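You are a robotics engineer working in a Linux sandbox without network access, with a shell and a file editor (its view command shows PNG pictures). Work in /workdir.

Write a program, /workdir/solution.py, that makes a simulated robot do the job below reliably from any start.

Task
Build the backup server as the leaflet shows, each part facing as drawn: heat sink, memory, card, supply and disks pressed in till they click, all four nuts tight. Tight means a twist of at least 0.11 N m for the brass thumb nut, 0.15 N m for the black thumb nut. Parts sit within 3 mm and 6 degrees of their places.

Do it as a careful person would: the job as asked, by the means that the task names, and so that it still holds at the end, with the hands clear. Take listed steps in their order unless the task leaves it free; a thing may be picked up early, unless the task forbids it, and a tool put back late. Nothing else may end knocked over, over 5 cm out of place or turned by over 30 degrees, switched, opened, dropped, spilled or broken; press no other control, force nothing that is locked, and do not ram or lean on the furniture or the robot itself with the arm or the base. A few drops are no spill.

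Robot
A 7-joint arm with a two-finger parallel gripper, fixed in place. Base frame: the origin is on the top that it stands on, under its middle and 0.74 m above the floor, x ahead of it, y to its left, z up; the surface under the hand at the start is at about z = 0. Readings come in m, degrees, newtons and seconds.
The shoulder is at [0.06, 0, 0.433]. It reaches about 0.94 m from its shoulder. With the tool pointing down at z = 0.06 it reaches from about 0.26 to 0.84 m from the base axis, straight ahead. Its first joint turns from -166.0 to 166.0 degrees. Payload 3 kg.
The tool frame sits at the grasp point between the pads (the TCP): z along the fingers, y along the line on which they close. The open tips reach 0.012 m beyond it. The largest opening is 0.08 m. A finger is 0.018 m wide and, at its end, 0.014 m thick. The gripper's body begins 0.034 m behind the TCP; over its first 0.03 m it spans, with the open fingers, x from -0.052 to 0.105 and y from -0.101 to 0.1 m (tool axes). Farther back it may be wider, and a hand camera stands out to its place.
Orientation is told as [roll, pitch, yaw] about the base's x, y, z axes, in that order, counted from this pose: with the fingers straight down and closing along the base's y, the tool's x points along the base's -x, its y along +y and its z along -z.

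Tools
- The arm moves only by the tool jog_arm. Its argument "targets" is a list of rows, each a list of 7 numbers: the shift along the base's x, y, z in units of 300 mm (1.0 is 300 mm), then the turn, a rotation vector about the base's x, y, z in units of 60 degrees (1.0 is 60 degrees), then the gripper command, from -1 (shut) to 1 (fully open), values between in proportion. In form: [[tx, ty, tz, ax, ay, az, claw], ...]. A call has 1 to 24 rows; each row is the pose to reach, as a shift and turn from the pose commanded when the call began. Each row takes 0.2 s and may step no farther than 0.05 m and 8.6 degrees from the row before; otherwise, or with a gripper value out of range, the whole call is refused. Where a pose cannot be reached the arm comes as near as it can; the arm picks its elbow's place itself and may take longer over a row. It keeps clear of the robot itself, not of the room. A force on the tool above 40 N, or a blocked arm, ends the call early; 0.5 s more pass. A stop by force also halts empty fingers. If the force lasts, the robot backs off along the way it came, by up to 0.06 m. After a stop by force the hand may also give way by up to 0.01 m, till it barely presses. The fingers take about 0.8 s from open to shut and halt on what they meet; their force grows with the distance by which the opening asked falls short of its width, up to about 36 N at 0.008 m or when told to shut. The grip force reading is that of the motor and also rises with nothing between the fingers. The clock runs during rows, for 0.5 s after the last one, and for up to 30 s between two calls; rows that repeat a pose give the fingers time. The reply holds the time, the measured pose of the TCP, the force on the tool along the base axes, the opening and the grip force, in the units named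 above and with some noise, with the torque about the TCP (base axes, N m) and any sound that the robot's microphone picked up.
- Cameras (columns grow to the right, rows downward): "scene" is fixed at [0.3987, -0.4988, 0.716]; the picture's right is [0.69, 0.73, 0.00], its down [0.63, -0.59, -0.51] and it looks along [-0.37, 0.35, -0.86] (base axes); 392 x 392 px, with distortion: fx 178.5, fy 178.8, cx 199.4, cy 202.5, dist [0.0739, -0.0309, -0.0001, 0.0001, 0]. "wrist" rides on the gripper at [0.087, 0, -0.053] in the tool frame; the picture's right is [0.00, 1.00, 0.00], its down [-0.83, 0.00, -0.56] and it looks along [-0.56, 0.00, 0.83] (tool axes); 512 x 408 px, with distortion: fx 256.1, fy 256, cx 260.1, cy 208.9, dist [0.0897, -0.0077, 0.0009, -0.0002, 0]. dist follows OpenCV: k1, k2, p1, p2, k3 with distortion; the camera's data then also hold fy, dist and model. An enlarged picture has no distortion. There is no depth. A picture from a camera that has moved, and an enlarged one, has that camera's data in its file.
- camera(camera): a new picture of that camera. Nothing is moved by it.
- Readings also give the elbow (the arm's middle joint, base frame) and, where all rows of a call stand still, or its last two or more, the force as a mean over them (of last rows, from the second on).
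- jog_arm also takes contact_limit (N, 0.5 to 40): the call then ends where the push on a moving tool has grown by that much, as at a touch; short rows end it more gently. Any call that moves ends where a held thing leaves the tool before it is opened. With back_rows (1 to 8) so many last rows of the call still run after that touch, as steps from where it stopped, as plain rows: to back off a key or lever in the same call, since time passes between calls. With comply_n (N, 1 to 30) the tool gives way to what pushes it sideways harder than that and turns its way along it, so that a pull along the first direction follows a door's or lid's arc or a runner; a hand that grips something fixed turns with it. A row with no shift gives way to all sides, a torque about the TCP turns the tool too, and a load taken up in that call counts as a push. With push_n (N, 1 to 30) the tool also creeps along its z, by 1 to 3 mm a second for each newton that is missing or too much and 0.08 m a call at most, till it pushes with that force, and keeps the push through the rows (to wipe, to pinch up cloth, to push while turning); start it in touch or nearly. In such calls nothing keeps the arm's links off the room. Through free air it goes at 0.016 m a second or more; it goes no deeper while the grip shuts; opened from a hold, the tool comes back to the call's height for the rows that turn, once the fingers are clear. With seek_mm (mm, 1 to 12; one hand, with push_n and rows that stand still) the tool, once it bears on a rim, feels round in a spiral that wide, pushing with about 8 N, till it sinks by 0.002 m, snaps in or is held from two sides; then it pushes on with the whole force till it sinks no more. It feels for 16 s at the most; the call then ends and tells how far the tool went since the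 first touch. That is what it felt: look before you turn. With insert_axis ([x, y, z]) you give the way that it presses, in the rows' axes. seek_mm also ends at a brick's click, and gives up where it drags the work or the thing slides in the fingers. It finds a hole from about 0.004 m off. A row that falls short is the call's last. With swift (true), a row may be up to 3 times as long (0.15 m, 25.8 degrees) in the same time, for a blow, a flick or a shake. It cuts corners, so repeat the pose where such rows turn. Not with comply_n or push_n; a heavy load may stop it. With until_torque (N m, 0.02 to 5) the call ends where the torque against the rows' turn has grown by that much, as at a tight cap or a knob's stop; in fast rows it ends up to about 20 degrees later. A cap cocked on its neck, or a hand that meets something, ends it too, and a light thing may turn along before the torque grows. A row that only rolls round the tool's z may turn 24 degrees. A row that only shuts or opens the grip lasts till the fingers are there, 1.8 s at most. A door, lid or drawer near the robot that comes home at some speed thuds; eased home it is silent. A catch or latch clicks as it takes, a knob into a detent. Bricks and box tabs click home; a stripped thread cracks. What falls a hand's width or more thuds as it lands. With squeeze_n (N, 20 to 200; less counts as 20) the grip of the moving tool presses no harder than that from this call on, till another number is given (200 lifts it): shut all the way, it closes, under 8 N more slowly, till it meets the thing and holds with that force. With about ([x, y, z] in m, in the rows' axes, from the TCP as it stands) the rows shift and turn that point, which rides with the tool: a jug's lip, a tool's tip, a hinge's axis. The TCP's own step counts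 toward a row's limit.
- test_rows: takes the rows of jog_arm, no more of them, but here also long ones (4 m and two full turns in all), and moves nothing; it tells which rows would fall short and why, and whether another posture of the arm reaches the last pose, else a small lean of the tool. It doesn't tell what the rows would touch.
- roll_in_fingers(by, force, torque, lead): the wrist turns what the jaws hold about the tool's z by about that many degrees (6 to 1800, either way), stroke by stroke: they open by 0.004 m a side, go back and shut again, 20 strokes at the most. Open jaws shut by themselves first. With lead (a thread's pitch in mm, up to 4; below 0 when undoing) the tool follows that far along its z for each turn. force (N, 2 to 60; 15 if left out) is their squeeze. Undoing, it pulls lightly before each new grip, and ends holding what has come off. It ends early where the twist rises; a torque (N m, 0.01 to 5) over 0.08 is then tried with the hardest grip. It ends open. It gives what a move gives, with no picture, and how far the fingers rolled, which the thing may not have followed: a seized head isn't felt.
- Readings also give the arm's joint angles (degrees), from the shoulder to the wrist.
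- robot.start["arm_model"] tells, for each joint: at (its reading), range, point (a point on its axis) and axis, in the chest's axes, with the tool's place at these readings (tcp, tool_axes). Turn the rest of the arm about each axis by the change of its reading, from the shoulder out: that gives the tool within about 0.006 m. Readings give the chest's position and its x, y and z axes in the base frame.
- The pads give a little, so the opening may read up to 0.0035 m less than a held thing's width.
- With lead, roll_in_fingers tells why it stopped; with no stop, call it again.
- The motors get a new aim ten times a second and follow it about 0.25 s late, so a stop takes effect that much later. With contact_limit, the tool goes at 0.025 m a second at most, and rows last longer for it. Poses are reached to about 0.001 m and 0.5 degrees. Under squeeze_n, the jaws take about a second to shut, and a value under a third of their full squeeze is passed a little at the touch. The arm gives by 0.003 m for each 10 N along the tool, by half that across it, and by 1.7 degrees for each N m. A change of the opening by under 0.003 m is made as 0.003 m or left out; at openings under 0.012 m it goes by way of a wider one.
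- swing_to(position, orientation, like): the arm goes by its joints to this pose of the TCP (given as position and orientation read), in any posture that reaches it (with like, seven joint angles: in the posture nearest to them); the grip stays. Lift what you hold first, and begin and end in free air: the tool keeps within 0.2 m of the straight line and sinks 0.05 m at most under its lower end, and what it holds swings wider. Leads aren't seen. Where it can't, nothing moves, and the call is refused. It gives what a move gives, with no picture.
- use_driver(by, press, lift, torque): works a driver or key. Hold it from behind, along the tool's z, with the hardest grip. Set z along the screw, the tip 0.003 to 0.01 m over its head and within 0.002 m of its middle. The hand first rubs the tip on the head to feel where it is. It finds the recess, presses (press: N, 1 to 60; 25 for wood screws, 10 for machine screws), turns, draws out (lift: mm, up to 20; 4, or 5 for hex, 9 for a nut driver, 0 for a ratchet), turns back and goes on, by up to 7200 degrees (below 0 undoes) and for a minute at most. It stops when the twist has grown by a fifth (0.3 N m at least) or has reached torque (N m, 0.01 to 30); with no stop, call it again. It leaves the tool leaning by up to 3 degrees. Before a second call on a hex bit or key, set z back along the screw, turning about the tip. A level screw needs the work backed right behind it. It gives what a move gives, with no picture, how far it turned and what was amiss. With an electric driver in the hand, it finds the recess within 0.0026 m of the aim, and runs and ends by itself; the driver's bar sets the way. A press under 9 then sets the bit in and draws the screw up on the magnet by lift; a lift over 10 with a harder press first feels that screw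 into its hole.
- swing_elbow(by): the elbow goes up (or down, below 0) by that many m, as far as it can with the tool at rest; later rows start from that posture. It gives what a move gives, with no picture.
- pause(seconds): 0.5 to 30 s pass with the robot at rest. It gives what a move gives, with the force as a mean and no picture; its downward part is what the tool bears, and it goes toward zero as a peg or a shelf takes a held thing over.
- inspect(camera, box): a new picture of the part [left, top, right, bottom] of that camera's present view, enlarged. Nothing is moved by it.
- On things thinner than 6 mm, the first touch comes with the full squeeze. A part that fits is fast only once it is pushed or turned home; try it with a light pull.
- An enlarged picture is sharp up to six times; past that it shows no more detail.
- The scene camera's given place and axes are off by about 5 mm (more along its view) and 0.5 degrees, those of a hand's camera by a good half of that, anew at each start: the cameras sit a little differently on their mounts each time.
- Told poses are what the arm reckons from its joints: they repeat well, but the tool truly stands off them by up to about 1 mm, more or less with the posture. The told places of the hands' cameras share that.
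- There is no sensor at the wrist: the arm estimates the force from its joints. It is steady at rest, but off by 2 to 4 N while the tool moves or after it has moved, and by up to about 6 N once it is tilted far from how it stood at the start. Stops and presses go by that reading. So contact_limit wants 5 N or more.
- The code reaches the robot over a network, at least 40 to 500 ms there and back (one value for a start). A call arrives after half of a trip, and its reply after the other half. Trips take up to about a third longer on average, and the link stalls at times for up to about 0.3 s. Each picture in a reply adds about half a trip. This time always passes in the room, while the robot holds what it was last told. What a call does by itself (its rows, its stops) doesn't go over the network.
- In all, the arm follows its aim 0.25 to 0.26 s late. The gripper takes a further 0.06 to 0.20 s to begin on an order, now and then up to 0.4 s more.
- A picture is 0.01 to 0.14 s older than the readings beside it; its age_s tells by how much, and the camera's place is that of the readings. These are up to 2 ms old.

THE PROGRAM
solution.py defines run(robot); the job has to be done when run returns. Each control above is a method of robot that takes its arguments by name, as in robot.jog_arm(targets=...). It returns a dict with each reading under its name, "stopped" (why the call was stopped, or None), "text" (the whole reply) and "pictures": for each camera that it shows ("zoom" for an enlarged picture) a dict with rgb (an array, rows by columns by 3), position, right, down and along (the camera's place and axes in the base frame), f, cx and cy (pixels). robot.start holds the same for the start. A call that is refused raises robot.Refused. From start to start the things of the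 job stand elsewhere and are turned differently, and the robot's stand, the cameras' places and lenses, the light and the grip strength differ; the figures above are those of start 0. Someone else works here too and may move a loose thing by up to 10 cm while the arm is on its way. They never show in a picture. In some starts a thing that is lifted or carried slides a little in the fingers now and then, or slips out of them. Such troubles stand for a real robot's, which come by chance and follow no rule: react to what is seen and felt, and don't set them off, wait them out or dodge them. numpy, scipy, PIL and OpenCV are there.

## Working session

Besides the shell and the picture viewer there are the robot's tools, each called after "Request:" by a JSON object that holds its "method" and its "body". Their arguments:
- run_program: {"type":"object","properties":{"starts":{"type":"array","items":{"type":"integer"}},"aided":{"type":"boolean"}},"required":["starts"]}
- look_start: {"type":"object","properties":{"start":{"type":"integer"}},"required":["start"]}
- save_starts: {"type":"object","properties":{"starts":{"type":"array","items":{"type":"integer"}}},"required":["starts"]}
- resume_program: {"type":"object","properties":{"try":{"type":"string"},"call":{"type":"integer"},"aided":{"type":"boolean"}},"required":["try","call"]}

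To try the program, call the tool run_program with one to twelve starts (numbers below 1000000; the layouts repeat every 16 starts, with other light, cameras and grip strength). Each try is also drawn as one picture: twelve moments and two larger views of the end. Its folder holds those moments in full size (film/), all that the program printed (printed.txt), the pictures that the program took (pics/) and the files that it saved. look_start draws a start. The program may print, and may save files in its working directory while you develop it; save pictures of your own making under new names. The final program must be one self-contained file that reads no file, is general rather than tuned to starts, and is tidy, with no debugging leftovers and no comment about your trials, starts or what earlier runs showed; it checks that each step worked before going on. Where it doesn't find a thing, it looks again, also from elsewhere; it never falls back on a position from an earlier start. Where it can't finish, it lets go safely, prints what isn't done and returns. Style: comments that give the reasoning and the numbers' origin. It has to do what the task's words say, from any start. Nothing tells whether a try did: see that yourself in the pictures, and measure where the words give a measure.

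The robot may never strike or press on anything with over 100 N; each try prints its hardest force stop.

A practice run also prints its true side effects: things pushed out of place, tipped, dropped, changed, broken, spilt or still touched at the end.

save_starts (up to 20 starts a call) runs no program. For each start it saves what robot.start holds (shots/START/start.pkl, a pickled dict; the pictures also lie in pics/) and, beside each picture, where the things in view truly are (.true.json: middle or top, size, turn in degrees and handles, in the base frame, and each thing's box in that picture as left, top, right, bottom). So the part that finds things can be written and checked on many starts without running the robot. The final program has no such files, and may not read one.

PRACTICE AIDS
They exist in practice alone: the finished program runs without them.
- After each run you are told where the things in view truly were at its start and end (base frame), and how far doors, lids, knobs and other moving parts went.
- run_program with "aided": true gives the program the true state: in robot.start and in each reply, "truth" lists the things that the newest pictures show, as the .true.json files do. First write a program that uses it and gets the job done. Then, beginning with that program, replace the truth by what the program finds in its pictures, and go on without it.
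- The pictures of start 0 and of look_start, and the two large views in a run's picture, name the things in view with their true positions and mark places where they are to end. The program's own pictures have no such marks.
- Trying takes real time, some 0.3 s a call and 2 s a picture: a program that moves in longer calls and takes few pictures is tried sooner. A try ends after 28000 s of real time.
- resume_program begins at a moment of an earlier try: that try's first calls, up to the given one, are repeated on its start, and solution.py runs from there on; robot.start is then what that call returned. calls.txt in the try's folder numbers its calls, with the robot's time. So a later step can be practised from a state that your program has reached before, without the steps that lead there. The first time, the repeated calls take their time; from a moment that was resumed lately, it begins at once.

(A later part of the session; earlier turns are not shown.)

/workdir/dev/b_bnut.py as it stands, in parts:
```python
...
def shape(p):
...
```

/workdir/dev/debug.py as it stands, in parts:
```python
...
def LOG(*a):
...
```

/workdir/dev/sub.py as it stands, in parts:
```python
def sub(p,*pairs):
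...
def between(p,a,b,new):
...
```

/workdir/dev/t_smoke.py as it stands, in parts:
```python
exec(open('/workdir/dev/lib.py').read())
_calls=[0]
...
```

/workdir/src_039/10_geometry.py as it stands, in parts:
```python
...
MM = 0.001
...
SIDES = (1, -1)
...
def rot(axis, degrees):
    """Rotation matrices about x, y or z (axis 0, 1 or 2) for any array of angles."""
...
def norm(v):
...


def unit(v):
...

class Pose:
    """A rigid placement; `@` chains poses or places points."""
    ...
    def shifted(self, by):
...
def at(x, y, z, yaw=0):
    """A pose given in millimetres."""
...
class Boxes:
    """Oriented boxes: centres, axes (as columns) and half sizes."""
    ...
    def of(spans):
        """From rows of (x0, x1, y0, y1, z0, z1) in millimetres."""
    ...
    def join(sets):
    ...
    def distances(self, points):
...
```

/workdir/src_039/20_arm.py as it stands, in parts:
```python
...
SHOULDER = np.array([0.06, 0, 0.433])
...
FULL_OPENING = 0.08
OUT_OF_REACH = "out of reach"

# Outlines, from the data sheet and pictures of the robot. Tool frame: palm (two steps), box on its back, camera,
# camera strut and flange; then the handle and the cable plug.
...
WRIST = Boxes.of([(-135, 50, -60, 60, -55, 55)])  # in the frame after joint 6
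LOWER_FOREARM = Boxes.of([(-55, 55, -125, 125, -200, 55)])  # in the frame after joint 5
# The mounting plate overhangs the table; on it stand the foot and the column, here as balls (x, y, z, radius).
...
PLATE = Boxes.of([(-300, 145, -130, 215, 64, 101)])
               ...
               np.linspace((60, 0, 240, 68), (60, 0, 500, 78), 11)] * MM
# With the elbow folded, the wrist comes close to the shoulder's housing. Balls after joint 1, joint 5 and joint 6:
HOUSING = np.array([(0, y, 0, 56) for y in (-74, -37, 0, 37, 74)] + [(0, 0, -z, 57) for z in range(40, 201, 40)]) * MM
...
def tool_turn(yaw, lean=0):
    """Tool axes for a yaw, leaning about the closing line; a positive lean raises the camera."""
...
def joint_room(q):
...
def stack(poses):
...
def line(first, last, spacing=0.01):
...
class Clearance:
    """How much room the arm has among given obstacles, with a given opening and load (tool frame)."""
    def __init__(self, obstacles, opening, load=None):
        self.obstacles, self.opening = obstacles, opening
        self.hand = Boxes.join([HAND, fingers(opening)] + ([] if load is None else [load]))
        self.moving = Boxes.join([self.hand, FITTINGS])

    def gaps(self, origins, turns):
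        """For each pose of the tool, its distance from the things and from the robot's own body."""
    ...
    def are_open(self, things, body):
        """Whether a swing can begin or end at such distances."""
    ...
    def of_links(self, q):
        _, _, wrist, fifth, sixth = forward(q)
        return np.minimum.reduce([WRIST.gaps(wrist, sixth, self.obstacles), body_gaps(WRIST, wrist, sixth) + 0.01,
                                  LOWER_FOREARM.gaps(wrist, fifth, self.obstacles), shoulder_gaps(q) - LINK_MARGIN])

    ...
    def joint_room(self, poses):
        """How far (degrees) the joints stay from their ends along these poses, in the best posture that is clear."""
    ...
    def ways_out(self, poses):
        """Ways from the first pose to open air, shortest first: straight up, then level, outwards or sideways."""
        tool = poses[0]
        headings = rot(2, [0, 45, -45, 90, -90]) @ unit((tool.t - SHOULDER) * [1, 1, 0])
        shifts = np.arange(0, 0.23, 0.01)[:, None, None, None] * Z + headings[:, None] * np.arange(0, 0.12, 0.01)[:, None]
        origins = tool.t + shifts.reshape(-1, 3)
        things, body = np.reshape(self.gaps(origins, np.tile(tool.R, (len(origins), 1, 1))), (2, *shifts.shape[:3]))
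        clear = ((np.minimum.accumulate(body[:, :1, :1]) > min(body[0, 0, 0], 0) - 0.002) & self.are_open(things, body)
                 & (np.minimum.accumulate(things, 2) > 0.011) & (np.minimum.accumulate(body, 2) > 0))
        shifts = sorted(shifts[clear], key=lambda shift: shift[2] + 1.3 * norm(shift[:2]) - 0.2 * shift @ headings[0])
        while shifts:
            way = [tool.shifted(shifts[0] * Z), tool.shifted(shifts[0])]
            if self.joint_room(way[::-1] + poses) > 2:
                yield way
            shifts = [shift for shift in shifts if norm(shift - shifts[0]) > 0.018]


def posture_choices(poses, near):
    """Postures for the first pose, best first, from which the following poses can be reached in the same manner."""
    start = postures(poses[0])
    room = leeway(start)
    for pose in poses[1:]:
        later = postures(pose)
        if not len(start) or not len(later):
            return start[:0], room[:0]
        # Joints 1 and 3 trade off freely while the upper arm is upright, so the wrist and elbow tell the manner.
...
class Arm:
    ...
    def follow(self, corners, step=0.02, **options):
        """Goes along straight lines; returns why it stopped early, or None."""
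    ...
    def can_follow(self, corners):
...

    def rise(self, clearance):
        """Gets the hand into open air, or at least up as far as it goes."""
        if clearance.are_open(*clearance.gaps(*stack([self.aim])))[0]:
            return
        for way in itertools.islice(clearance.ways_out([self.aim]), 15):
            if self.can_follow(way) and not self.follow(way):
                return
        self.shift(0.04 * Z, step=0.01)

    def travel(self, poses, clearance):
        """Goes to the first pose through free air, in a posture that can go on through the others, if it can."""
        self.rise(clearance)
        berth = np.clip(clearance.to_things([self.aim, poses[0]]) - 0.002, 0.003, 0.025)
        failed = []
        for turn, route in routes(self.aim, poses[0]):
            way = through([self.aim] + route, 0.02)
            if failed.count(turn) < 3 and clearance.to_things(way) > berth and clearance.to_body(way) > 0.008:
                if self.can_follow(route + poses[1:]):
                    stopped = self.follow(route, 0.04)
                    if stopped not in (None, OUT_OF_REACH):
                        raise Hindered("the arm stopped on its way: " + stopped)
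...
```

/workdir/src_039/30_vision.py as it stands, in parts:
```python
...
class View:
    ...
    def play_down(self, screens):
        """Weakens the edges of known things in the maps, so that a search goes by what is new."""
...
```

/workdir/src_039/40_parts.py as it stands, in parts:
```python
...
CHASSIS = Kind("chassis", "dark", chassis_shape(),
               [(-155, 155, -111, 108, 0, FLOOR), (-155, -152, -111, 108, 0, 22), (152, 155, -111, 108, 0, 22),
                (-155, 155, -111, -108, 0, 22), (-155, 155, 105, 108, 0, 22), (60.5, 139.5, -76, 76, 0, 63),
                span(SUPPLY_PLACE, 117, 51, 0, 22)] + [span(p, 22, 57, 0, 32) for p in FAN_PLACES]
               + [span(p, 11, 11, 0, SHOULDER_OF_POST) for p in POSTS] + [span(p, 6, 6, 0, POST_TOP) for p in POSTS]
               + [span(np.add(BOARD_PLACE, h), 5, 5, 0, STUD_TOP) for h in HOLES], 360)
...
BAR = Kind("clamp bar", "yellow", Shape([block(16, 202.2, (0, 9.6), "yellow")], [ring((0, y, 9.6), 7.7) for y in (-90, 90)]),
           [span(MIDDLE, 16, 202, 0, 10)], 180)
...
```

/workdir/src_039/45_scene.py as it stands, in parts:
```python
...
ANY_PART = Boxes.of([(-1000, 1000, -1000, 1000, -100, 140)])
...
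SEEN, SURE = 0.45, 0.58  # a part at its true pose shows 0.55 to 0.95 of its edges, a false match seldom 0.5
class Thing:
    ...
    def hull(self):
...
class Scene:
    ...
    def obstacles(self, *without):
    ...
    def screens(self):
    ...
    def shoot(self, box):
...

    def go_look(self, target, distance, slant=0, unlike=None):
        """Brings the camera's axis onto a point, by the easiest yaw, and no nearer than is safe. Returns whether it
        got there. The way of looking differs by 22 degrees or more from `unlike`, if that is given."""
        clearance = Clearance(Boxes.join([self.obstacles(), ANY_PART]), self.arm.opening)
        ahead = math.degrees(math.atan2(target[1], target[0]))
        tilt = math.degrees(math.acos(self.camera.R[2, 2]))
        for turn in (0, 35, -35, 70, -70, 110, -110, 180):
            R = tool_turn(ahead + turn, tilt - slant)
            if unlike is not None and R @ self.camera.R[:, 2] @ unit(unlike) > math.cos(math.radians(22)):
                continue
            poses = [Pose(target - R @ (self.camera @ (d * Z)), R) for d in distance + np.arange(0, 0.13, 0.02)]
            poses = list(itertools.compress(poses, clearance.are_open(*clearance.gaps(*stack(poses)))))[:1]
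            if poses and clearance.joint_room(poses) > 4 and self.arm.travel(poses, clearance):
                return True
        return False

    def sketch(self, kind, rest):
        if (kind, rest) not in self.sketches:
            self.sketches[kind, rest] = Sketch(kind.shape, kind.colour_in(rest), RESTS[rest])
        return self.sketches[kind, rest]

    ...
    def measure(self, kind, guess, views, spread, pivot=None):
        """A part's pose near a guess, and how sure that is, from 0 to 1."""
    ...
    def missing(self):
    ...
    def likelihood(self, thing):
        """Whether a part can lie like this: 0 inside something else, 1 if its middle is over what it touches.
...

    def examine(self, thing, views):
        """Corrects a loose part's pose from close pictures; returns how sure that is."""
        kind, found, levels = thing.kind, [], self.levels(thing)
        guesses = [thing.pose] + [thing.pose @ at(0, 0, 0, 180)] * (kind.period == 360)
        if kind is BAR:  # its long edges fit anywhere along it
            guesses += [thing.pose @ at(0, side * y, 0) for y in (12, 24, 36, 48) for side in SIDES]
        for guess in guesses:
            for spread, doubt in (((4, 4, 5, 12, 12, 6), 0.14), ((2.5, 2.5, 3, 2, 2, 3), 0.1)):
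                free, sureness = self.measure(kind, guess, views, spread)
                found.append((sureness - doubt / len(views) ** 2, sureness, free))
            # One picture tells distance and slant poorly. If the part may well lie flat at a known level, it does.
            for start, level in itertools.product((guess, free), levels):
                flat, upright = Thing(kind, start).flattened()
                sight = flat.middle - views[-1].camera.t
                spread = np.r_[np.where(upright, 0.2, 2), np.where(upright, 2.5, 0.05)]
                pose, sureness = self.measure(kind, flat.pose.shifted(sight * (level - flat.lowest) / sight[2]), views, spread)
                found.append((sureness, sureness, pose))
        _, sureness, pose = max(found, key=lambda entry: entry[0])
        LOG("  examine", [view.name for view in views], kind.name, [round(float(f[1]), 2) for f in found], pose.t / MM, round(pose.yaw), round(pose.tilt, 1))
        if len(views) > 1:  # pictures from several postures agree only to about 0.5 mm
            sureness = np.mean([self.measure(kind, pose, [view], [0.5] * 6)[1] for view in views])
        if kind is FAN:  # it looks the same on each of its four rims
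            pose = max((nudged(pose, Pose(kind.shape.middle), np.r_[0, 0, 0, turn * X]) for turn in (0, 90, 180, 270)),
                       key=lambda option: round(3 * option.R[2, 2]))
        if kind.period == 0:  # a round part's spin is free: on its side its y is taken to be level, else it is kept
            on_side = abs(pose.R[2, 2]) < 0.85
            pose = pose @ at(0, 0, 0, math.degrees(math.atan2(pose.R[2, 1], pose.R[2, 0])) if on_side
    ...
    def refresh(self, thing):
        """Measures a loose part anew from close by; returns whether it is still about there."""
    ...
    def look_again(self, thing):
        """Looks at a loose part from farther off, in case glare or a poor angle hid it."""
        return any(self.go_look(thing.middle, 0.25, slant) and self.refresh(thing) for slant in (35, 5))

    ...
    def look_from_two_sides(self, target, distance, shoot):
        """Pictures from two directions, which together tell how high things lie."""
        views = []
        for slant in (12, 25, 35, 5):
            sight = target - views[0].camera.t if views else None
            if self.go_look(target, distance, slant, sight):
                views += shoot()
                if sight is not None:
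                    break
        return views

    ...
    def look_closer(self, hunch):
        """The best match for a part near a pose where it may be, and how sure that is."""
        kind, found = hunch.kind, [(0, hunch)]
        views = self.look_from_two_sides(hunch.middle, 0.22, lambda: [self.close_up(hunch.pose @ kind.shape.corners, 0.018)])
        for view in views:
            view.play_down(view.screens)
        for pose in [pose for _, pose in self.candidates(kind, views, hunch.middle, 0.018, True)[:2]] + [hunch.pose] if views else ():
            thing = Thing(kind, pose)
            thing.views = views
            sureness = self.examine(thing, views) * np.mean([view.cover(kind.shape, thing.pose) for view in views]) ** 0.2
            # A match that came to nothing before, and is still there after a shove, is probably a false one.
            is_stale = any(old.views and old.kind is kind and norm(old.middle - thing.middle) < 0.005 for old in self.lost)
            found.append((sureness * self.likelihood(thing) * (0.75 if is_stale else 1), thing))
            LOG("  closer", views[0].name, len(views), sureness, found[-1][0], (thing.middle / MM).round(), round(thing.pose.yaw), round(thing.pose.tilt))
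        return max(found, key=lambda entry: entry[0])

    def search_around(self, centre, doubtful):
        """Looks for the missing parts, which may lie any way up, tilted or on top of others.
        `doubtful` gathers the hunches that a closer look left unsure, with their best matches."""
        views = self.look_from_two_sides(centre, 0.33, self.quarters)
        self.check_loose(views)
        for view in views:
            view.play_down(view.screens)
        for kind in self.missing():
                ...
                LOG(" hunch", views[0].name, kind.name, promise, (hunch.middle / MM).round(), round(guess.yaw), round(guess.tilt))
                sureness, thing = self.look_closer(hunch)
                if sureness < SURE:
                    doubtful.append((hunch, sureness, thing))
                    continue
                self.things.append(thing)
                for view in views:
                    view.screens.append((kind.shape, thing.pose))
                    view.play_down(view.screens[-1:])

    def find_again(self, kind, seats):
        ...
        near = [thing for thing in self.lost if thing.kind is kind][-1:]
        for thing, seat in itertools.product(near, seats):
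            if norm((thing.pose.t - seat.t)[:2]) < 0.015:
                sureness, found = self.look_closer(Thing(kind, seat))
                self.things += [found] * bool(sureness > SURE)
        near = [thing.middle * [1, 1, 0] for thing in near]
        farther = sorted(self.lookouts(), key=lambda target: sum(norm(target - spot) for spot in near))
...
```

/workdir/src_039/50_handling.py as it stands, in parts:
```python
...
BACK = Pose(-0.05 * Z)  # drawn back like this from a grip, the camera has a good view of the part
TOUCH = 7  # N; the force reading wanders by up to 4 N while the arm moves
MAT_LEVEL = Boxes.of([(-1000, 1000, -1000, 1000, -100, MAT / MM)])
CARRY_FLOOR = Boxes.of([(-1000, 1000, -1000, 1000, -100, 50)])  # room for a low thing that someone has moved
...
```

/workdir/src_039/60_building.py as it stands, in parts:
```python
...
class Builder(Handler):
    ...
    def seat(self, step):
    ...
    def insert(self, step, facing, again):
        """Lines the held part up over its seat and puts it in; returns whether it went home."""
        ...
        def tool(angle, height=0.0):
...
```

```bash
cd /workdir && awk '$1>=2638 && $1<=2666' runs/039_start23/trace.txt | sed -E 's/ +/ /g; s/\| .*(torque|stopped)/| \1/' | cut -c1-260; echo; awk '$1>=2813 && $1<=2828 && /until/' runs/039_start23/trace.txt | sed -E 's/ +/ /g' | cut -c1-330
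```

```text
2638 jog_arm 5 {'contact_limit': 7} t 3761.1 [193.1 -63.6 147. ] [0.4, 43.9, -30.9] F [2.7, -0.4, -2.7] T [0.32, 0.51, 0.4] w 0.0294 0.0 q [-116 -44 111 165 54 70 -38] | roll: [170.0, -200.0] / stops so far: 3, the hardest at 52 N
2639 jog_arm 11 {} t 3764.4 [193.5 -57.2 147. ] [-0.4, 44.0, 24.9] F [1.1, -1.8, -2.2] T [-0.08, 0.11, 0.31] w 0.0213 33.9 q [-86 -42 115 171 43 51 -52] | mean force: [0.58, -0.93, -2.31] / roll: [120.0, -10.0] / stops so far: 3, the hardest at 52 N
2640 jog_arm 14 {'until_torque': 0.31} t 3767.8 [187.1 -67.8 146.7] [-0.1, 44.2, -87.1] F [4.5, -1.8, 1.1] T [0.54, 0.32, 0.48] w 0.0213 33.9 q [-138 -42 107 170 72 80 -22] | roll: [0.0, -110.0] / stops so far: 3, the hardest at 52 N
2641 jog_arm 18 {} t 3772.6 [193.4 -57.3 146.5] [0.0, 43.9, 24.8] F [-0.1, -0.7, -3.3] T [0.0, 0.33, 0.2] w 0.0216 33.7 q [-86 -42 115 171 44 52 -52] | mean force: [0.69, -1.0, -2.81] / roll: [120.0, -10.0] / stops so far: 3, the hardest at 52 N
2642 jog_arm 14 {'until_torque': 0.31} t 3776.2 [188.6 -67.7 146.2] [0.2, 43.9, -76.5] F [4.2, -1.1, 0.4] T [0.2, 0.61, 0.54] w 0.0216 34.4 q [-134 -43 108 168 68 78 -25] | torque grew by the amount asked; the commanded pose is now the measured one
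2643 jog_arm 17 {} t 3780.8 [194.2 -57. 145.9] [-0.4, 43.9, 24.8] F [3.3, -1.0, -4.2] T [-0.07, 0.4, 0.27] w 0.0207 33.8 q [-86 -41 115 171 43 51 -52] | mean force: [2.53, -0.36, -3.62] / roll: [120.0, -10.0] / stops so far: 3, the hardest at 52 N
2644 jog_arm 14 {'until_torque': 0.31} t 3784.2 [187.1 -68.4 145.9] [0.1, 43.7, -87.4] F [5.0, -3.6, -0.4] T [0.43, 0.29, 0.55] w 0.0207 34.1 q [-138 -42 107 170 72 79 -22] | roll: [0.0, -110.0] / stops so far: 3, the hardest at 52 N
2645 jog_arm 18 {} t 3789.2 [193.7 -57.2 145.9] [0.2, 43.9, 24.8] F [1.8, -1.1, -2.6] T [-0.09, 0.24, 0.28] w 0.0207 33.8 q [-86 -42 115 171 44 52 -52] | mean force: [1.31, -0.63, -2.48] / roll: [120.0, -10.0] / stops so far: 3, the hardest at 52 N
2646 jog_arm 14 {'until_torque': 0.31} t 3792.5 [187.1 -68.2 145.8] [0.5, 43.9, -87.1] F [4.6, -2.9, 1.0] T [0.31, 0.41, 0.35] w 0.0207 34.1 q [-138 -42 107 170 72 79 -22] | roll: [0.0, -110.0] / stops so far: 3, the hardest at 52 N
2647 jog_arm 18 {} t 3797.4 [193.8 -57.1 145.4] [-0.3, 44.0, 24.3] F [1.2, -1.4, -3.1] T [-0.1, 0.32, 0.28] w 0.0207 33.8 q [-86 -42 115 171 44 52 -52] | mean force: [0.4, -0.46, -3.05] / roll: [110.0, -10.0] / stops so far: 3, the hardest at 52 N
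2648 jog_arm 14 {'until_torque': 0.31} t 3801.6 [187.2 -68.4 145.1] [0.4, 44.1, -86.9] F [4.3, -0.6, 1.3] T [0.26, 0.45, 0.59] w 0.0207 34.5 q [-138 -42 108 169 72 80 -23] | torque grew by the amount asked; the commanded pose is now the measured one
2649 jog_arm 18 {} t 3806.7 [194. -57. 145.7] [0.2, 43.8, 25.1] F [1.5, 1.3, -2.9] T [0.01, 0.21, 0.27] w 0.0207 33.8 q [-87 -41 115 171 43 51 -52] | mean force: [0.33, 1.12, -3.11] / roll: [110.0, -10.0] / stops so far: 3, the hardest at 52 N
2650 jog_arm 14 {'until_torque': 0.31} t 3810.3 [189.4 -68.1 145.3] [0.4, 43.7, -70.1] F [4.8, 1.0, -0.7] T [0.44, 0.33, 0.62] w 0.0207 34.0 q [-133 -43 109 167 66 77 -27] | torque grew by the amount asked; the commanded pose is now the measured one
2651 jog_arm 16 {} t 3814.7 [193.9 -56.9 145.3] [0.0, 43.8, 25.0] F [1.4, -1.8, -1.6] T [-0.05, 0.33, 0.14] w 0.0216 33.7 q [-86 -42 115 171 44 51 -52] | mean force: [0.3, -0.84, -2.42] / roll: [110.0, -10.0] / stops so far: 3, the hardest at 52 N
2652 jog_arm 14 {'until_torque': 0.31} t 3817.7 [192.8 -65.4 144.9] [0.1, 44.0, -40.1] F [4.3, -0.3, 0.5] T [0.36, 0.52, 0.56] w 0.0213 33.8 q [-121 -44 111 164 56 72 -35] | torque grew by the amount asked; the commanded pose is now the measured one
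2653 jog_arm 12 {} t 3821.3 [193.8 -57.3 145.2] [-0.4, 44.0, 24.7] F [-0.7, 0.0, -3.4] T [-0.03, 0.23, 0.17] w 0.0216 33.7 q [-87 -41 115 171 43 51 -51] | mean force: [-0.44, -0.15, -2.99] / roll: [110.0, -10.0] / stops so far: 3, the hardest at 52 N
2654 jog_arm 14 {'until_torque': 0.31} t 3824.6 [192.3 -66.1 144.9] [-0.4, 44.1, -45.7] F [3.9, 0.8, -1.0] T [0.29, 0.57, 0.41] w 0.0216 33.8 q [-123 -44 111 165 57 73 -33] | torque grew by the amount asked; the commanded pose is now the measured one
2655 jog_arm 13 {} t 3828.4 [193.7 -57.3 144.8] [-0.3, 44.0, 25.0] F [1.3, -1.7, -1.5] T [0.07, 0.16, 0.32] w 0.0213 33.5 q [-87 -41 116 171 43 50 -51] | mean force: [0.69, -1.35, -1.62] / roll: [110.0, -10.0] / stops so far: 3, the hardest at 52 N
2656 jog_arm 14 {'until_torque': 0.31} t 3831.8 [187.1 -68.3 144.6] [0.0, 43.8, -87.0] F [4.0, -3.0, 0.1] T [0.28, 0.44, 0.34] w 0.0213 33.9 q [-138 -42 108 170 72 79 -22] | roll: [0.0, -110.0] / stops so far: 3, the hardest at 52 N
2657 jog_arm 18 {} t 3836.7 [193.7 -57.3 144.5] [-0.2, 43.8, 24.9] F [0.2, -1.9, -2.6] T [-0.16, 0.2, 0.22] w 0.0216 34.0 q [-87 -41 116 171 44 51 -52] | mean force: [-0.27, -1.37, -2.51] / roll: [110.0, -10.0] / stops so far: 3, the hardest at 52 N
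2658 jog_arm 14 {'until_torque': 0.31} t 3839.8 [191.5 -66.8 144.5] [-0.2, 44.0, -53.3] F [3.7, -0.2, -2.0] T [0.41, 0.53, 0.38] w 0.0216 33.6 q [-126 -44 110 165 60 74 -32] | torque grew by the amount asked; the commanded pose is now the measured one
2659 jog_arm 14 {} t 3843.8 [193.8 -57. 143.9] [0.0, 44.0, 25.0] F [2.2, -1.0, -1.9] T [-0.02, 0.4, 0.19] w 0.0213 34.2 q [-87 -42 116 171 44 51 -52] | mean force: [1.47, -0.36, -1.96] / roll: [110.0, -10.0] / stops so far: 3, the hardest at 52 N
2660 jog_arm 14 {'until_torque': 0.31} t 3847.5 [187.3 -68.3 143.9] [0.1, 43.9, -87.3] F [3.7, -3.2, 0.5] T [0.38, 0.52, 0.37] w 0.0213 33.7 q [-139 -42 108 169 72 79 -22] | roll: [0.0, -40.0] / stops so far: 3, the hardest at 52 N
2661 jog_arm 18 {} t 3852.6 [193.3 -57.4 143.8] [0.3, 44.0, 25.4] F [-0.8, -1.0, -2.3] T [0.21, 0.12, 0.29] w 0.021 34.1 q [-87 -42 116 171 44 51 -52] | mean force: [-0.96, -0.67, -2.23] / roll: [110.0, -10.0] / stops so far: 3, the hardest at 52 N
2662 jog_arm 14 {'until_torque': 0.31} t 3857.0 [187.2 -67.8 143.5] [0.2, 43.9, -86.9] F [4.6, -0.2, 0.2] T [0.4, 0.44, 0.59] w 0.021 34.1 q [-138 -43 108 169 72 79 -23] | torque grew by the amount asked; the commanded pose is now the measured one
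2663 jog_arm 2 {} t 3858.2 [187.2 -67.8 143.4] [0.2, 43.9, -86.8] F [4.7, -0.3, 0.1] T [0.41, 0.49, 0.59] w 0.03 0.1 q [-138 -43 108 169 72 79 -23] | mean force: [4.65, -0.25, 0.17] / roll: [0.0, -110.0] / stops so far: 3, the hardest at 52 N
2664 jog_arm 8 {} t 3860.3 [193.2 -64.1 143.9] [0.2, 44.2, -30.7] F [2.8, 1.5, -0.3] T [0.16, 0.2, 0.41] w 0.03 0.0 q [-117 -44 112 164 54 70 -38] | roll: [170.0, -200.0] / stops so far: 3, the hardest at 52 N
2665 jog_arm 6 {} t 3862.1 [205. -71.3 157.5] [0.1, 44.2, -30.8] F [2.2, -0.2, -1.2] T [0.19, 0.39, 0.2] w 0.03 0.1 q [-115 -44 108 163 50 72 -37] | roll: [170.0, -200.0] / stops so far: 3, the hardest at 52 N
2666 jog_arm 3 {} t 3863.3 [222.8 -82.4 179.3] [0.1, 44.2, -30.8] F [2.8, 0.2, -1.0] T [0.24, 0.39, 0.28] w 0.03 0.0 q [-114 -44 102 161 46 76 -36] | roll: [170.0, -200.0] / stops so far: 3, the hardest at 52 N

2813 jog_arm 15 {'until_torque': 0.31} t 4151.3 [367.1 -64.1 141.1] [-0.1, 3.7, -60.9] F [0.9, -0.2, -0.9] T [0.14, 0.25, 0.1] w 0.0216 33.9 q [-43 11 24 167 -19 6 60] | roll: [110.0, -310.0] / stops so far: 3, the hardest at 52 N
2815 jog_arm 15 {'until_torque': 0.31} t 4160.0 [366.9 -63.6 141.6] [-0.1, 3.9, -60.9] F [1.6, -0.2, -1.5] T [0.26, 0.21, 0.17] w 0.0219 33.5 q [-46 11 26 167 -21 6 62] | roll: [110.0, -310.0] / stops so far: 3, the hardest at 52 N
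2817 jog_arm 15 {'until_torque': 0.31} t 4170.1 [367. -63.6 141.5] [-0.1, 3.7, -47.3] F [0.3, 0.9, -1.9] T [0.13, 0.13, 0.1] w 0.021 34.1 q [-46 11 26 166 -26 8 52] | roll: [130.0, -290.0] / stops so far: 3, the hardest at 52 N / stopped in row 14: the torque grew by the amount asked; the commanded pose is now the measured one
2819 jog_arm 15 {'until_torque': 0.31} t 4176.0 [366.9 -63.6 140.7] [0.0, 3.8, 43.2] F [0.6, -0.2, -0.1] T [0.21, 0.28, 0.05] w 0.0213 33.4 q [-53 13 29 163 -55 12 -13] | roll: [220.0, -210.0] / stops so far: 3, the hardest at 52 N / stopped in row 3: the torque grew by the amount asked; the commanded pose is now the measured on
2821 jog_arm 15 {'until_torque': 0.31} t 4180.0 [367.2 -63. 141.1] [-0.1, 4.1, 41.7] F [-0.4, -0.5, -0.3] T [0.13, 0.1, 0.16] w 0.021 34.3 q [-51 12 28 164 -54 12 -12] | roll: [220.0, -210.0] / stops so far: 3, the hardest at 52 N / stopped in row 3: the torque grew by the amount asked; the commanded pose is now the measured one
2823 jog_arm 15 {'until_torque': 0.31} t 4183.9 [366.6 -63.5 140.7] [0.0, 3.8, 41.3] F [0.3, 0.0, -1.5] T [0.18, 0.13, 0.01] w 0.021 34.0 q [-50 12 27 164 -53 11 -12] | roll: [220.0, -210.0] / stops so far: 3, the hardest at 52 N / stopped in row 3: the torque grew by the amount asked; the commanded pose is now the measured one
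2825 jog_arm 15 {'until_torque': 0.31} t 4188.2 [367. -63.2 140.9] [-0.3, 3.8, 41.0] F [1.3, -0.3, -2.3] T [0.19, 0.43, 0.02] w 0.021 34.4 q [-49 12 26 164 -53 11 -12] | roll: [220.0, -210.0] / stops so far: 3, the hardest at 52 N / stopped in row 3: the torque grew by the amount asked; the commanded pose is now the measured one
2827 jog_arm 15 {'until_torque': 0.31} t 4192.3 [366.7 -63.7 141.1] [-0.1, 3.9, 42.5] F [1.4, 0.2, -2.8] T [0.15, 0.33, -0.05] w 0.021 34.0 q [-48 12 25 164 -52 11 -14] | roll: [220.0, -210.0] / stops so far: 3, the hardest at 52 N / stopped in row 3: the torque grew by the amount asked; the commanded pose is now the measured on
```

```bash
cd /workdir && for d in runs/039_start* runs/036_start*; do [ -f $d/log.txt ] || continue; echo "== $d"; grep -E "^    0 |^turning|^  nut " $d/log.txt | awk '{ if ($1=="0") { t=($0 ~ /torque/)?"T":(($0 ~ /None/)?"":"S"); printf "%s%s ", $2, t } else if ($1=="turning") printf "\nL%s r%s:", $6, $10; else { z=$NF; if (z=="]") z=$(NF-1); gsub(/\]/,"",z); printf "<%s> ", z } }' | sed -E 's/(1[12][0-9] ){4,}/120.. /g; s/ +/ /g' | cut -c1-230; echo; done 2>/dev/null | head -120
```

```text
== runs/039_start18

L0 r44:<4.78> 88 88 88 88 88 88 88 88 88 89 88 88 88 88 88 88 <1.92> 88 88 88 88 88 88 88 88 88 44T 8T 6T 7T 6T 6T <0.15> 
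L40 r60:<5.15> 120.. <-0.2> 120 120 41T 5T 8T 8T 15T 16T <-0.91> 

== runs/039_start19

L-20 r36:<4.92> 72 72 72 72 72 72 72 72 72 73 72 72 72 72 72 72 <2.43> 73 72 72 72 72 72 72 72 72 72 72 72 72 72 24T 27T <0.1> 25T 25T 63T 28T <0.24> 
L0 r60:<5.1> 120.. <0.86> 120 120 24T 29T 120 2T 3T 3T 6T <0.53> 
L4 r60:<5.92> 120.. <0.6> 120 120 38T 14T 14T 4T 9T 8T <-0.01> 
L0 r42.00:<6.15> 84 84 84 84 84 84 84 84 84 84 84 84 84 84 84 84 <2.5> 84 84 85 84 84 84 85 84 84 74T 4T 2T 9T 9T 10T <0.19> 

== runs/039_start20

L32 r28:<5.> 56 56 56 56 56 56 56 56 56 56 56 56 56 56 56T 56T <3.05> 56 56 56 56 56 56 56 56 56 56 56 56 56 56T 56 56 <1.27> 56 56 56 56 56 56T 56 54T 56 20T 56 23T 56T 56 56 56 <0.4> 23T 56 56 24T 56 56 26T 56 56 56 <0.49> 
L0 r60:<5.27> 120.. <1.02> 120 120 19T 120 30T 120 27T 29T 29T 29T <0.51> 
L40 r52:<5.13> 105 104 74T 104 104 104 104 104 56T 51T 86T 87T 104 48T 96T <1.54> 
L44 r44:<1.87> 44T 88 88 88 88 68T 88 88T 88 88 14T 18T 28T 29T 3T <-0.33> 
L4 r60:<6.19> 120.. <0.9> 120 120 30T 24T 24T 25T 27T 4T <0.21> 

== runs/039_start21

L0 r46:<5.> 92 92 92 92 92 92 92 92 92 92 92 92 92 92 92 92 <1.83> 92 92 92 92 92 92 92 92 21T 31T 92 92 92 92 33T 38T <0.46> 3T 92 3T 78T 75T <0.47> 
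L4 r60:<5.88> 120.. <0.83> 120 120 69T 13T 8T 7T 9T 8T <0.26> 
L0 r42.00:<5.89> 84 84 84 84 84 84 84 84 84 84 84 84 84 84 84 84 <2.16> 84 84 84 84 84 84 84 84 84 84 37T 2T 4T 3T 5T 4T <-0.01> 

== runs/039_start22

L0 r46:<4.91> 92 92 92 92 92 92 82T 92 92 92 78T 9T 92 92 92 92 <2.2> 92 92 92 24T 92 92 92 92 92 82T 10T 18T 92 25T 23T 21T <0.22> 
L0 r60:<4.82> 120.. 20T 120.. <0.93> 120 27T 121 95T 120 67T 29T 120 120 120 35T 120 5T 120 109T <0.05> 
L40 r54:<5.41> 108 108 108 30T 108 108 108 108 108 108 108 108 108 108 108 108 <0.88> 108 108 108 108 98T 15T 2T 26T 1T 28T <-0.49> 
L0 r42.00:<5.95> 84 84 54T 84 84 84 84 84 84 84 84 85 85 84 84 84 <2.45> 84 27T 84 84 84 84 84 84 84 84 74T 5T 5T 5T 8T 9T <0.16> 

== runs/039_start23

L36 r28:<4.71> 56 56 54T 56 56 56 56 56 56 56 56 56 56 56 56 56 <2.84> 56 56 56 56 56 27T 56 56 56 57 56 56 56 56 56 56 <1.02> 56 56 56 56 56 56 56 32T 1T 1T 2T 1T 2T <0.34> 
L0 r60:<5.04> 120.. 77T 120.. <1.14> 120 120 65T 23T 29T 20T 3T 101T <0.38> 
L-16 r42:
L44 r56:<5.72> 65T 112 74T 58T 112 61T 70T 98T <3.84> 
L44 r56:<3.86> 112 101T 113 112 112T 95T 65T 70T 112 78T 112 112T <0.53> 
L4 r60:<5.28> 120.. 19T 120.. <0.35> 120 120 107T 16T 18T 18T 19T 17T <-0.51> 

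== runs/039_start25

L-32 r16:<4.79> 32 32 32 32 32 32 32 32 32 32 32T 32 32 32 32 32 <3.5> 32 32 32 32 32 32 32 32 32 32 32 32 32 32 32 32 <2.47> 32 32 32 32 32 32 32 32 32 32 32 32 32 32 32 32 <1.23> 32 32 32 32 32 32 32 32 32 32 32 32 32 32 32 32 <
L0 r60:<5.29> 120 16T 120.. 13T 120.. 55T 120 <1.82> 120.. 45T 11T 15T 17T 20T 120 14T <0.43> 
L40 r60:<5.45> 120.. 85T 120.. 120T 120.. <0.14> 120 120 45T 120 120 21T 19T 20T 19T 55T <-0.58> 
L4 r60:<5.55> 120.. <0.39> 120 120 17T 24T 2T 3T 7T 19T <-0.27> 

== runs/039_start26

L0 r26:<5.09> 52 52 52 52 52 53 53 52 52 52 52 52 52 52 52 52 <3.31> 52 52 52 52 52 52 31T 52 52 52 52 52 52 52 52 53 <1.56> 52 52 52 52 52 52 52 52 52 52 36T 4T 6T 5T 6T 9T <0.44> 
L0 r60:<5.22> 120.. <0.97> 120 120 6T 7T 7T 8T 11T 23T <0.45> 
L36 r60:<4.99> 120.. <-0.43> 120 120 25T 0T 0T 119 119 2T 119T 5T <-1.22> 
L0 r42.00:<5.91> 84 84 84 85 84 84 84 84 84 84 84 84 84 84 84 84 <2.07> 84 84 85 84 84 84 84 84 84 75T 11T 12T 25T 1T 0T <-0.07> 

== runs/039_start27

L0 r60:<4.62> 120.. 114T 120 120 <0.9> 120 120 97T 120 24T 26T 63T 26T 29T <0.36> 
L0 r60:<5.24> 120.. <0.81> 120 120 23T 120 32T 120 31T 31T 2T 69T <0.35> 

== runs/039_start28

L0 r48:<4.88> 96 96 96 96 96 96 96 96 97 96 96 96 96 96 96 96 <1.56> 96 96 97 96 96 96 59T 20T 21T 20T 22T 19T <0.25> 
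L0 r60:<5.02> 120.. <0.88> 120 120 43T 10T 5T 9T 8T 8T <0.3> 
L40 r58:<5.18> 116 116 60T 120.. 116T 120.. 98T <0.44> 117 116 116 60T 2T 78T 7T 9T 9T <-0.74> 
L0 r42.00:<6.28> 84 84 84 84 84 83 84 84 84 84 84 84 84 84 84 84 <2.57> 84 84 84 84 84 84 84 84 84 81T 18T 16T 17T 16T 16T <0.22> 

== runs/039_start30

L32 r24:<5.69> 48 48 48 48 48 48 48 48 48 48 48 48 48 48 48 48 <3.71> 48 48 48 48 48 48 48 48 48 48 48 48 48 48 48 48 <2.13> 48 48 48 48 48 48 48 48 48 48 48 48 48 33T 48 48 <1.04> 48 48 48 48 48 48 48 48 48 48 33T 48 48 48 48 48 
L0 r60:<4.94> 120 29T 120.. 87T 120.. <0.94> 120 120 31T 120T 12T 16T 120 120 51T 11T <0.12> 
L44 r54:<5.64> 109 108 108 108 108 108 109 108 108 108 108 108 108 108 108 108 <0.54> 108 108 108 108 6T 25T 1T 108S 8T 52T 13T <-0.49> 
L-8 r60:<5.95> 120.. 20T 120 53T 120 120 120 24T 120 <1.68> 120 120 120 96T 85T 27T 1T 1T 32T <0.11> 

== runs/039_start31

L0 r48:<4.87> 96 96 96 96 96 96 96 96 96 96 96 96 96 96 96 96 <1.78> 96 96 96 96 23T 97 96 61T 32T 1T 1T 36T <0.4> 
L0 r60:<5.07> 120.. 20T 120.. <1.13> 120 121 120 31T 3T 36T 1T 0T 3T <0.25> 
L40 r60:<5.68> 120.. <0.31> 120 120 32T 120 15T 14T 16T 16T 16T <-0.29> 
L0 r42.00:<6.2> 84 84 84 84 84 84 84 84 84 84 84 84 85 85 84 84 <2.63> 84 84 84 84 84 84 84 84 84 67T 3T 2T 14T 15T 4T <0.24> 

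== runs/036_start0

L0 r26:<4.88> 52 52 28T 28T 52 52 52 52 52 52 52 52 52 17T 52 52 <3.29> 52 52 52 52 52 52 52 52 52 53 52 52 52 52 52 52 <1.74> 52 25T 52 52 52 52 52 51 52 52 52 52 43T 4T 4T <0.4> 
L0 r60:<5.39> 120.. 102T 120.. <1.15> 120 51T 120 32T 106T <0.58> 
L0 r60:<6.31> 120 120 63T 120.. 30T 120 120 120 <1.31> 120 120 120 34T 2T 11T <0.21> 
L0 r42.00:<6.24> 84 84 84 84 84 84 84 84 84 84 84 84 84 84 84 84 <2.48> 84 84 84 85 84 84 84 84 84 84 12T 3T 7T <0.33> 

== runs/036_start1

L0 r30:<5.11> 60 60 60 60 60 60 60 60 60 60 39T 60 60 60 60 60 <3.3> 60 60 60 60 60 60 22T 60 60 60 60 60 60 60 60 60 <1.28> 60 60 60 60 58T 12T 40T <0.48> 
L0 r60:<5.45> 120.. 42T 41T 120.. <1.53> 120 120 120 94T 21T 94T <0.57> 
L0 r60:<5.95> 120 82T 120.. <0.77> 120 120 70T 1T 3T <0.12> 
L0 r42.00:<5.71> 84 84 84 84 84 84 84 84 84 84 84 84 84 84 84 84 <1.88> 84 84 84 84 84 84 84 84 84 78T 10T 12T <-0.36> 

== runs/036_start13

L20 r16:<5.2> 32 32 32 32 32 32 32 32 32 32 32 33 32 32 32 32 <3.82> 32 32 32 32 32 32 32 32 32 32 32 32 32 32 32 32 <2.81> 32 32 32 32 32 32 32 32 32 32 32 32 32 32 32 32 <1.85> 32 32 32 32 32 32 32 32 32 32 32 32 32 32 32 32 <0.
L0 r60:<5.2> 120.. <1.1> 120 120 29T 28T 29T <0.54> 
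L40 r52:<5.35> 104 104 104 104 104 104 104 104 104 104 104 104 104 104 104 104 <0.37> 104 104 104 104 103T 2T 2T <-1.02> 
L0 r42.00:<5.16> 84 84 84 84 84 84 84 84 84 84 84 84 84 84 84 84 <1.48> 84 84 84 84 84 84 84 84 84 77T 7T 8T <-0.97> 

== runs/036_start2

L0 r42:<4.82> 84 84 84 85 84 84 84 84 84 83T 84 84 84 84 84 84 <2.1> 84 84 84 84 84 84 84 84 84 84 16T 18T 84 84 85 21T <0.11> 84 21T 84 20T <0.49> 

== runs/036_start4

L32 r30:<5.39> 60 60 60 60 60 60 60 60 60 60 60 60 60 60 60 60 <3.39> 60 60 60 60 60 60 60 60 60 60 60 60 60 60 60 60 <1.16> 60 60 60 60 60 59 60 60 60 59 60 60 60 60 60 60 <0.55> 60 60 60 <0.56> 
L0 r60:<5.18> 120.. <0.98> 120 120 45T 10T 50T <0.46> 

== runs/036_start7

L-20 r22:<4.82> 44 44 44 44 44 44 44 44 44 44 44 44 44 44 44 44 <3.26> 44 44 44 44 45 44 44 44 44 44 44 44 44 44 44 44 <1.67> 44 44 44 44 44 44 44 44 44 44 44 44 44 44 44 44 <-0.02> 44 44 44 44 44 44 42T 44 44 10T 43T <-0.15> 
L0 r60:<5.25> 120.. 20T 120 120 <1.3> 120 120 120 32T 22T 95T <0.6> 

== runs/036_start8

L0 r60:<4.9> 19T 120.. 17T 120.. <1.35> 120 120 120 12T 120T 18T <0.23> 
```

```bash
cd /workdir
cat > /tmp/e1.py <<'E'
import sys; sys.path.insert(0,'/workdir/dev')
from sub import *
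sub('src/20_arm.py',
("LOWER_FOREARM = Boxes.of([(-55, 55, -125, 125, -200, 55)])  # in the frame after joint 5",
 "FOREARM_BULK = Boxes.of([(-55, 55, -125, 125, -200, 55), (-60, 60, -60, 60, -400, -200)])  # in the frame after joint 5"),
("LOWER_FOREARM.gaps(wrist, fifth, self.obstacles)", "FOREARM_BULK.gaps(wrist, fifth, self.obstacles)"),
("# With the elbow folded, the wrist",
 "# A mast stands on the plate behind the column, and the arm does not keep clear of it by itself.\n"
 "MAST = Boxes.of([(-205, -135, 135, 205, 100, 1000), (-230, -90, 100, 240, 550, 1000)])\n"
 "# With the elbow folded, the wrist"),
("        self.obstacles, self.opening = obstacles, opening\n", "        self.obstacles, self.opening = Boxes.join([obstacles, MAST]), opening\n"),
("""            shifts = [shift for shift in shifts if norm(shift - shifts[0]) > 0.018]
""", """            shifts = [shift for shift in shifts if norm(shift - shifts[0]) > 0.018]

    def ways_off(self, tool):
        \"\"\"The ends of straight ways outwards from the robot's foot that draw away from things, longest first.\"\"\"
        outwards = unit((tool.t - SHOULDER) * [1, 1, 0])
        for reach, turn, lift in itertools.product((0.1, 0.06, 0.03), (0, 35, -35, 70, -70), (0.04, 0, 0.08, 0.13)):
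            way = line(tool, tool.shifted(reach * rot(2, turn) @ outwards + lift * Z), 0.005)
            things = self.gaps(*stack(way))[0]
            if (things > np.minimum(things[0] + 0.3 * norm(stack(way)[0] - tool.t), 0.008) - 0.003).all():
                yield way[-1]
"""),
)
between('src/20_arm.py', "    def rise(self, clearance):", "        berth = np.clip(", '''    def unfold(self, clearance):
        """Close to its foot the folded arm may be unable to rise or to turn, so it reaches out. Returns if it did."""
        ends = clearance.ways_off(self.aim) if norm((self.aim.t - SHOULDER)[:2]) < 0.36 else ()
        end = next((end for end in ends if self.can_follow([end])), None)
        LOG("unfold", self.aim.t / MM, end and end.t / MM)
        return end is not None and not self.follow([end], 0.005, contact_limit=2 * TOUCH)

    def rise(self, clearance):
        """Gets the hand into open air, or at least up as far as it goes."""
        for attempt in range(4):
            if clearance.are_open(*clearance.gaps(*stack([self.aim])))[0]:
                return
            for way in itertools.islice(clearance.ways_out([self.aim]), 15):
                if self.can_follow(way) and not self.follow(way):
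                    return
            if not attempt:
                self.shift(0.04 * Z, step=0.01)
            elif not self.unfold(clearance):
                return

    def travel(self, poses, clearance):
        """Goes to the first pose through free air, in a posture that can go on through the others, if it can."""
        return self.cross_over(poses, clearance) or self.unfold(clearance) and self.cross_over(poses, clearance)

    def cross_over(self, poses, clearance):
        self.rise(clearance)
''')
sub('src/20_arm.py', ('OUT_OF_REACH = "out of reach"\n', 'OUT_OF_REACH = "out of reach"\nTOUCH = 7  # N; the force reading wanders by up to 4 N while the arm moves\n'))
sub('src/50_handling.py', ("TOUCH = 7  # N; the force reading wanders by up to 4 N while the arm moves\n", ""))

between('src/45_scene.py', "    def go_look(self", "    def sketch(self", '''    def go_look(self, target, distance, slants=(0,), unlike=None):
        """Brings the camera's axis onto a point, by the easiest yaw that gives a free view, and no nearer than is safe.
        Returns whether it got there. The way of looking differs by 22 degrees or more from `unlike`, if that is given."""
        clearance = Clearance(Boxes.join([self.obstacles(), ANY_PART]), self.arm.opening)
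        in_the_way = Boxes.join([PLATE] + [thing.hull for thing in self.things
                                           if thing.kind is CHASSIS or thing.hull.distances(target[None])[0] > 0.005])
        ahead = math.degrees(math.atan2(target[1], target[0]))
        tilt = math.degrees(math.acos(self.camera.R[2, 2]))

        def is_hidden(R):
            sight = target - np.arange(0.03, 0.2, 0.005)[:, None] * (R @ self.camera.R[:, 2])
            return in_the_way.distances(sight).min() < 0.01

        turns = [tool_turn(ahead + turn, tilt - slant) for slant in slants for turn in (0, 35, -35, 70, -70, 110, -110, 180)]
        for R in sorted(turns, key=is_hidden):
            if unlike is not None and R @ self.camera.R[:, 2] @ unit(unlike) > math.cos(math.radians(22)):
                continue
            poses = [Pose(target - R @ (self.camera @ (d * Z)), R) for d in distance + np.arange(0, 0.13, 0.02)]
            poses = list(itertools.compress(poses, clearance.are_open(*clearance.gaps(*stack(poses)))))[:1]
            if poses and clearance.joint_room(poses) > 4 and self.arm.travel(poses, clearance):
                return True
        return False

''')
sub('src/45_scene.py',
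("""        if kind is BAR:  # its long edges fit anywhere along it
            guesses += [thing.pose @ at(0, side * y, 0) for y in (12, 24, 36, 48) for side in SIDES]
""", ""),
("""        _, sureness, pose = max(found, key=lambda entry: entry[0])
        LOG("  examine\"""", """        _, sureness, pose = max(found, key=lambda entry: entry[0])
        sureness, pose = max([(sureness, pose), *self.shifted_fits(kind, pose, views)], key=lambda entry: entry[0])
        LOG("  examine\""""),
("    def examine(self, thing, views):", '''    def shifted_fits(self, kind, pose, views):
        """Long edges, and rows of chips or fins, fit fairly well when shifted lengthwise; so such shifts are tried."""
        for axis, length in zip(np.eye(3), kind.shape.high - kind.shape.low):
            shifts = np.arange(0.008, 0.3 * length, 0.01) if length > 0.04 and abs(pose.R[2] @ axis) < 0.7 else ()
            for shift, side in itertools.product(shifts, SIDES):
                other, sureness = self.measure(kind, pose @ Pose(side * shift * axis), views, np.r_[0.5 + 3 * axis, [0.5] * 3])
                if abs((pose.inv @ other).t @ axis) > 0.003:
                    yield sureness - 0.02, other

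    def examine(self, thing, views):'''),
("any(self.go_look(thing.middle, 0.25, slant) and self.refresh(thing) for slant in (35, 5))",
 "any(self.go_look(thing.middle, 0.25, slants) and self.refresh(thing) for slants in ((35, 25), (5, 15)))"),
("""        for slant in (12, 25, 35, 5):
            sight = target - views[0].camera.t if views else None
            if self.go_look(target, distance, slant, sight):
                views += shoot()
                if sight is not None:
                    break
""", """        for slants in ((12, 25, 35, 5), (25, 35, 5, 12)):
            if self.go_look(target, distance, slants, target - views[0].camera.t if views else None):
                views += shoot()
"""),
("""            # A match that came to nothing before, and is still there after a shove, is probably a false one.
            is_stale = any(old.views and old.kind is kind and norm(old.middle - thing.middle) < 0.005 for old in self.lost)
            found.append((sureness * self.likelihood(thing) * (0.75 if is_stale else 1), thing))
""", """            # The more often the fingers have tried a match in vain, the likelier it is a false one.
            thing.attempts = max((old.attempts for old in self.lost
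                                  if old.kind is kind and norm(old.middle - thing.middle) < 0.006), default=0)
            found.append((sureness * self.likelihood(thing) * 0.93 ** thing.attempts, thing))
"""),
("""        for thing, seat in itertools.product(near, seats):
            if norm((thing.pose.t - seat.t)[:2]) < 0.015:
                sureness, found = self.look_closer(Thing(kind, seat))
                self.things += [found] * bool(sureness > SURE)
""", """        for thing in near:  # it may have fallen into a seat, or else it may still lie about as it did
            hunches = [Thing(kind, seat) for seat in seats if norm((thing.pose.t - seat.t)[:2]) < 0.015]
            for hunch in hunches + [thing] * (self.likelihood(thing) > 0):
                if kind in self.missing():
                    self.follow_up(hunch, doubtful)
"""),
("""                sureness, thing = self.look_closer(hunch)
                if sureness < SURE:
                    doubtful.append((hunch, sureness, thing))
                    continue
                self.things.append(thing)
                for view in views:
                    view.screens.append((kind.shape, thing.pose))
                    view.play_down(view.screens[-1:])
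""", """                if self.follow_up(hunch, doubtful):
                    for view in views:
                        view.screens.append((kind.shape, self.things[-1].pose))
                        view.play_down(view.screens[-1:])
"""),
('''    def search_around(self, centre, doubtful):
        """Looks for the missing parts, which may lie any way up, tilted or on top of others.
        `doubtful` gathers the hunches that a closer look left unsure, with their best matches."""
''', '''    def follow_up(self, hunch, doubtful):
        """Takes a part in if a closer look is sure of it. If not, the hunch and its best match go to `doubtful`."""
        sureness, thing = self.look_closer(hunch)
        if sureness > SURE:
            self.things.append(thing)
        else:
            doubtful.append((hunch, sureness, thing))
        return sureness > SURE

    def search_around(self, centre, doubtful):
        """Looks for the missing parts, which may lie any way up, tilted or on top of others."""
'''),
)
E
python3 /tmp/e1.py && grep -n "go_look(" src/*.py dev/t_*.py dev/debug.py | cut -c1-170
```

```text
src/45_scene.py:110:    def go_look(self, target, distance, slants=(0,), unlike=None):
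src/45_scene.py:189:            if self.go_look(rot(2, bearing) @ [0.35, 0, 0], 0.42):
src/45_scene.py:324:        return any(self.go_look(thing.middle, 0.25, slants) and self.refresh(thing) for slants in ((35, 25), (5, 15)))
src/45_scene.py:385:            if self.missing() and self.go_look(target, SURVEY_HEIGHT):
src/45_scene.py:393:            if self.go_look(target, distance, slants, target - views[0].camera.t if views else None):
src/60_building.py:127:                scene.go_look(thing.middle, 0.25, 5)
src/60_building.py:248:        if self.way_to_go(step) > 0.001 and not (self.scene.go_look(nut.middle, 0.24, 35) and self.way_to_go(step) < 0.0015):
src/70_main.py:7:        scene.go_look(scene.chassis.pose @ (np.array([x, 0, 50]) * MM), 0.27)
```

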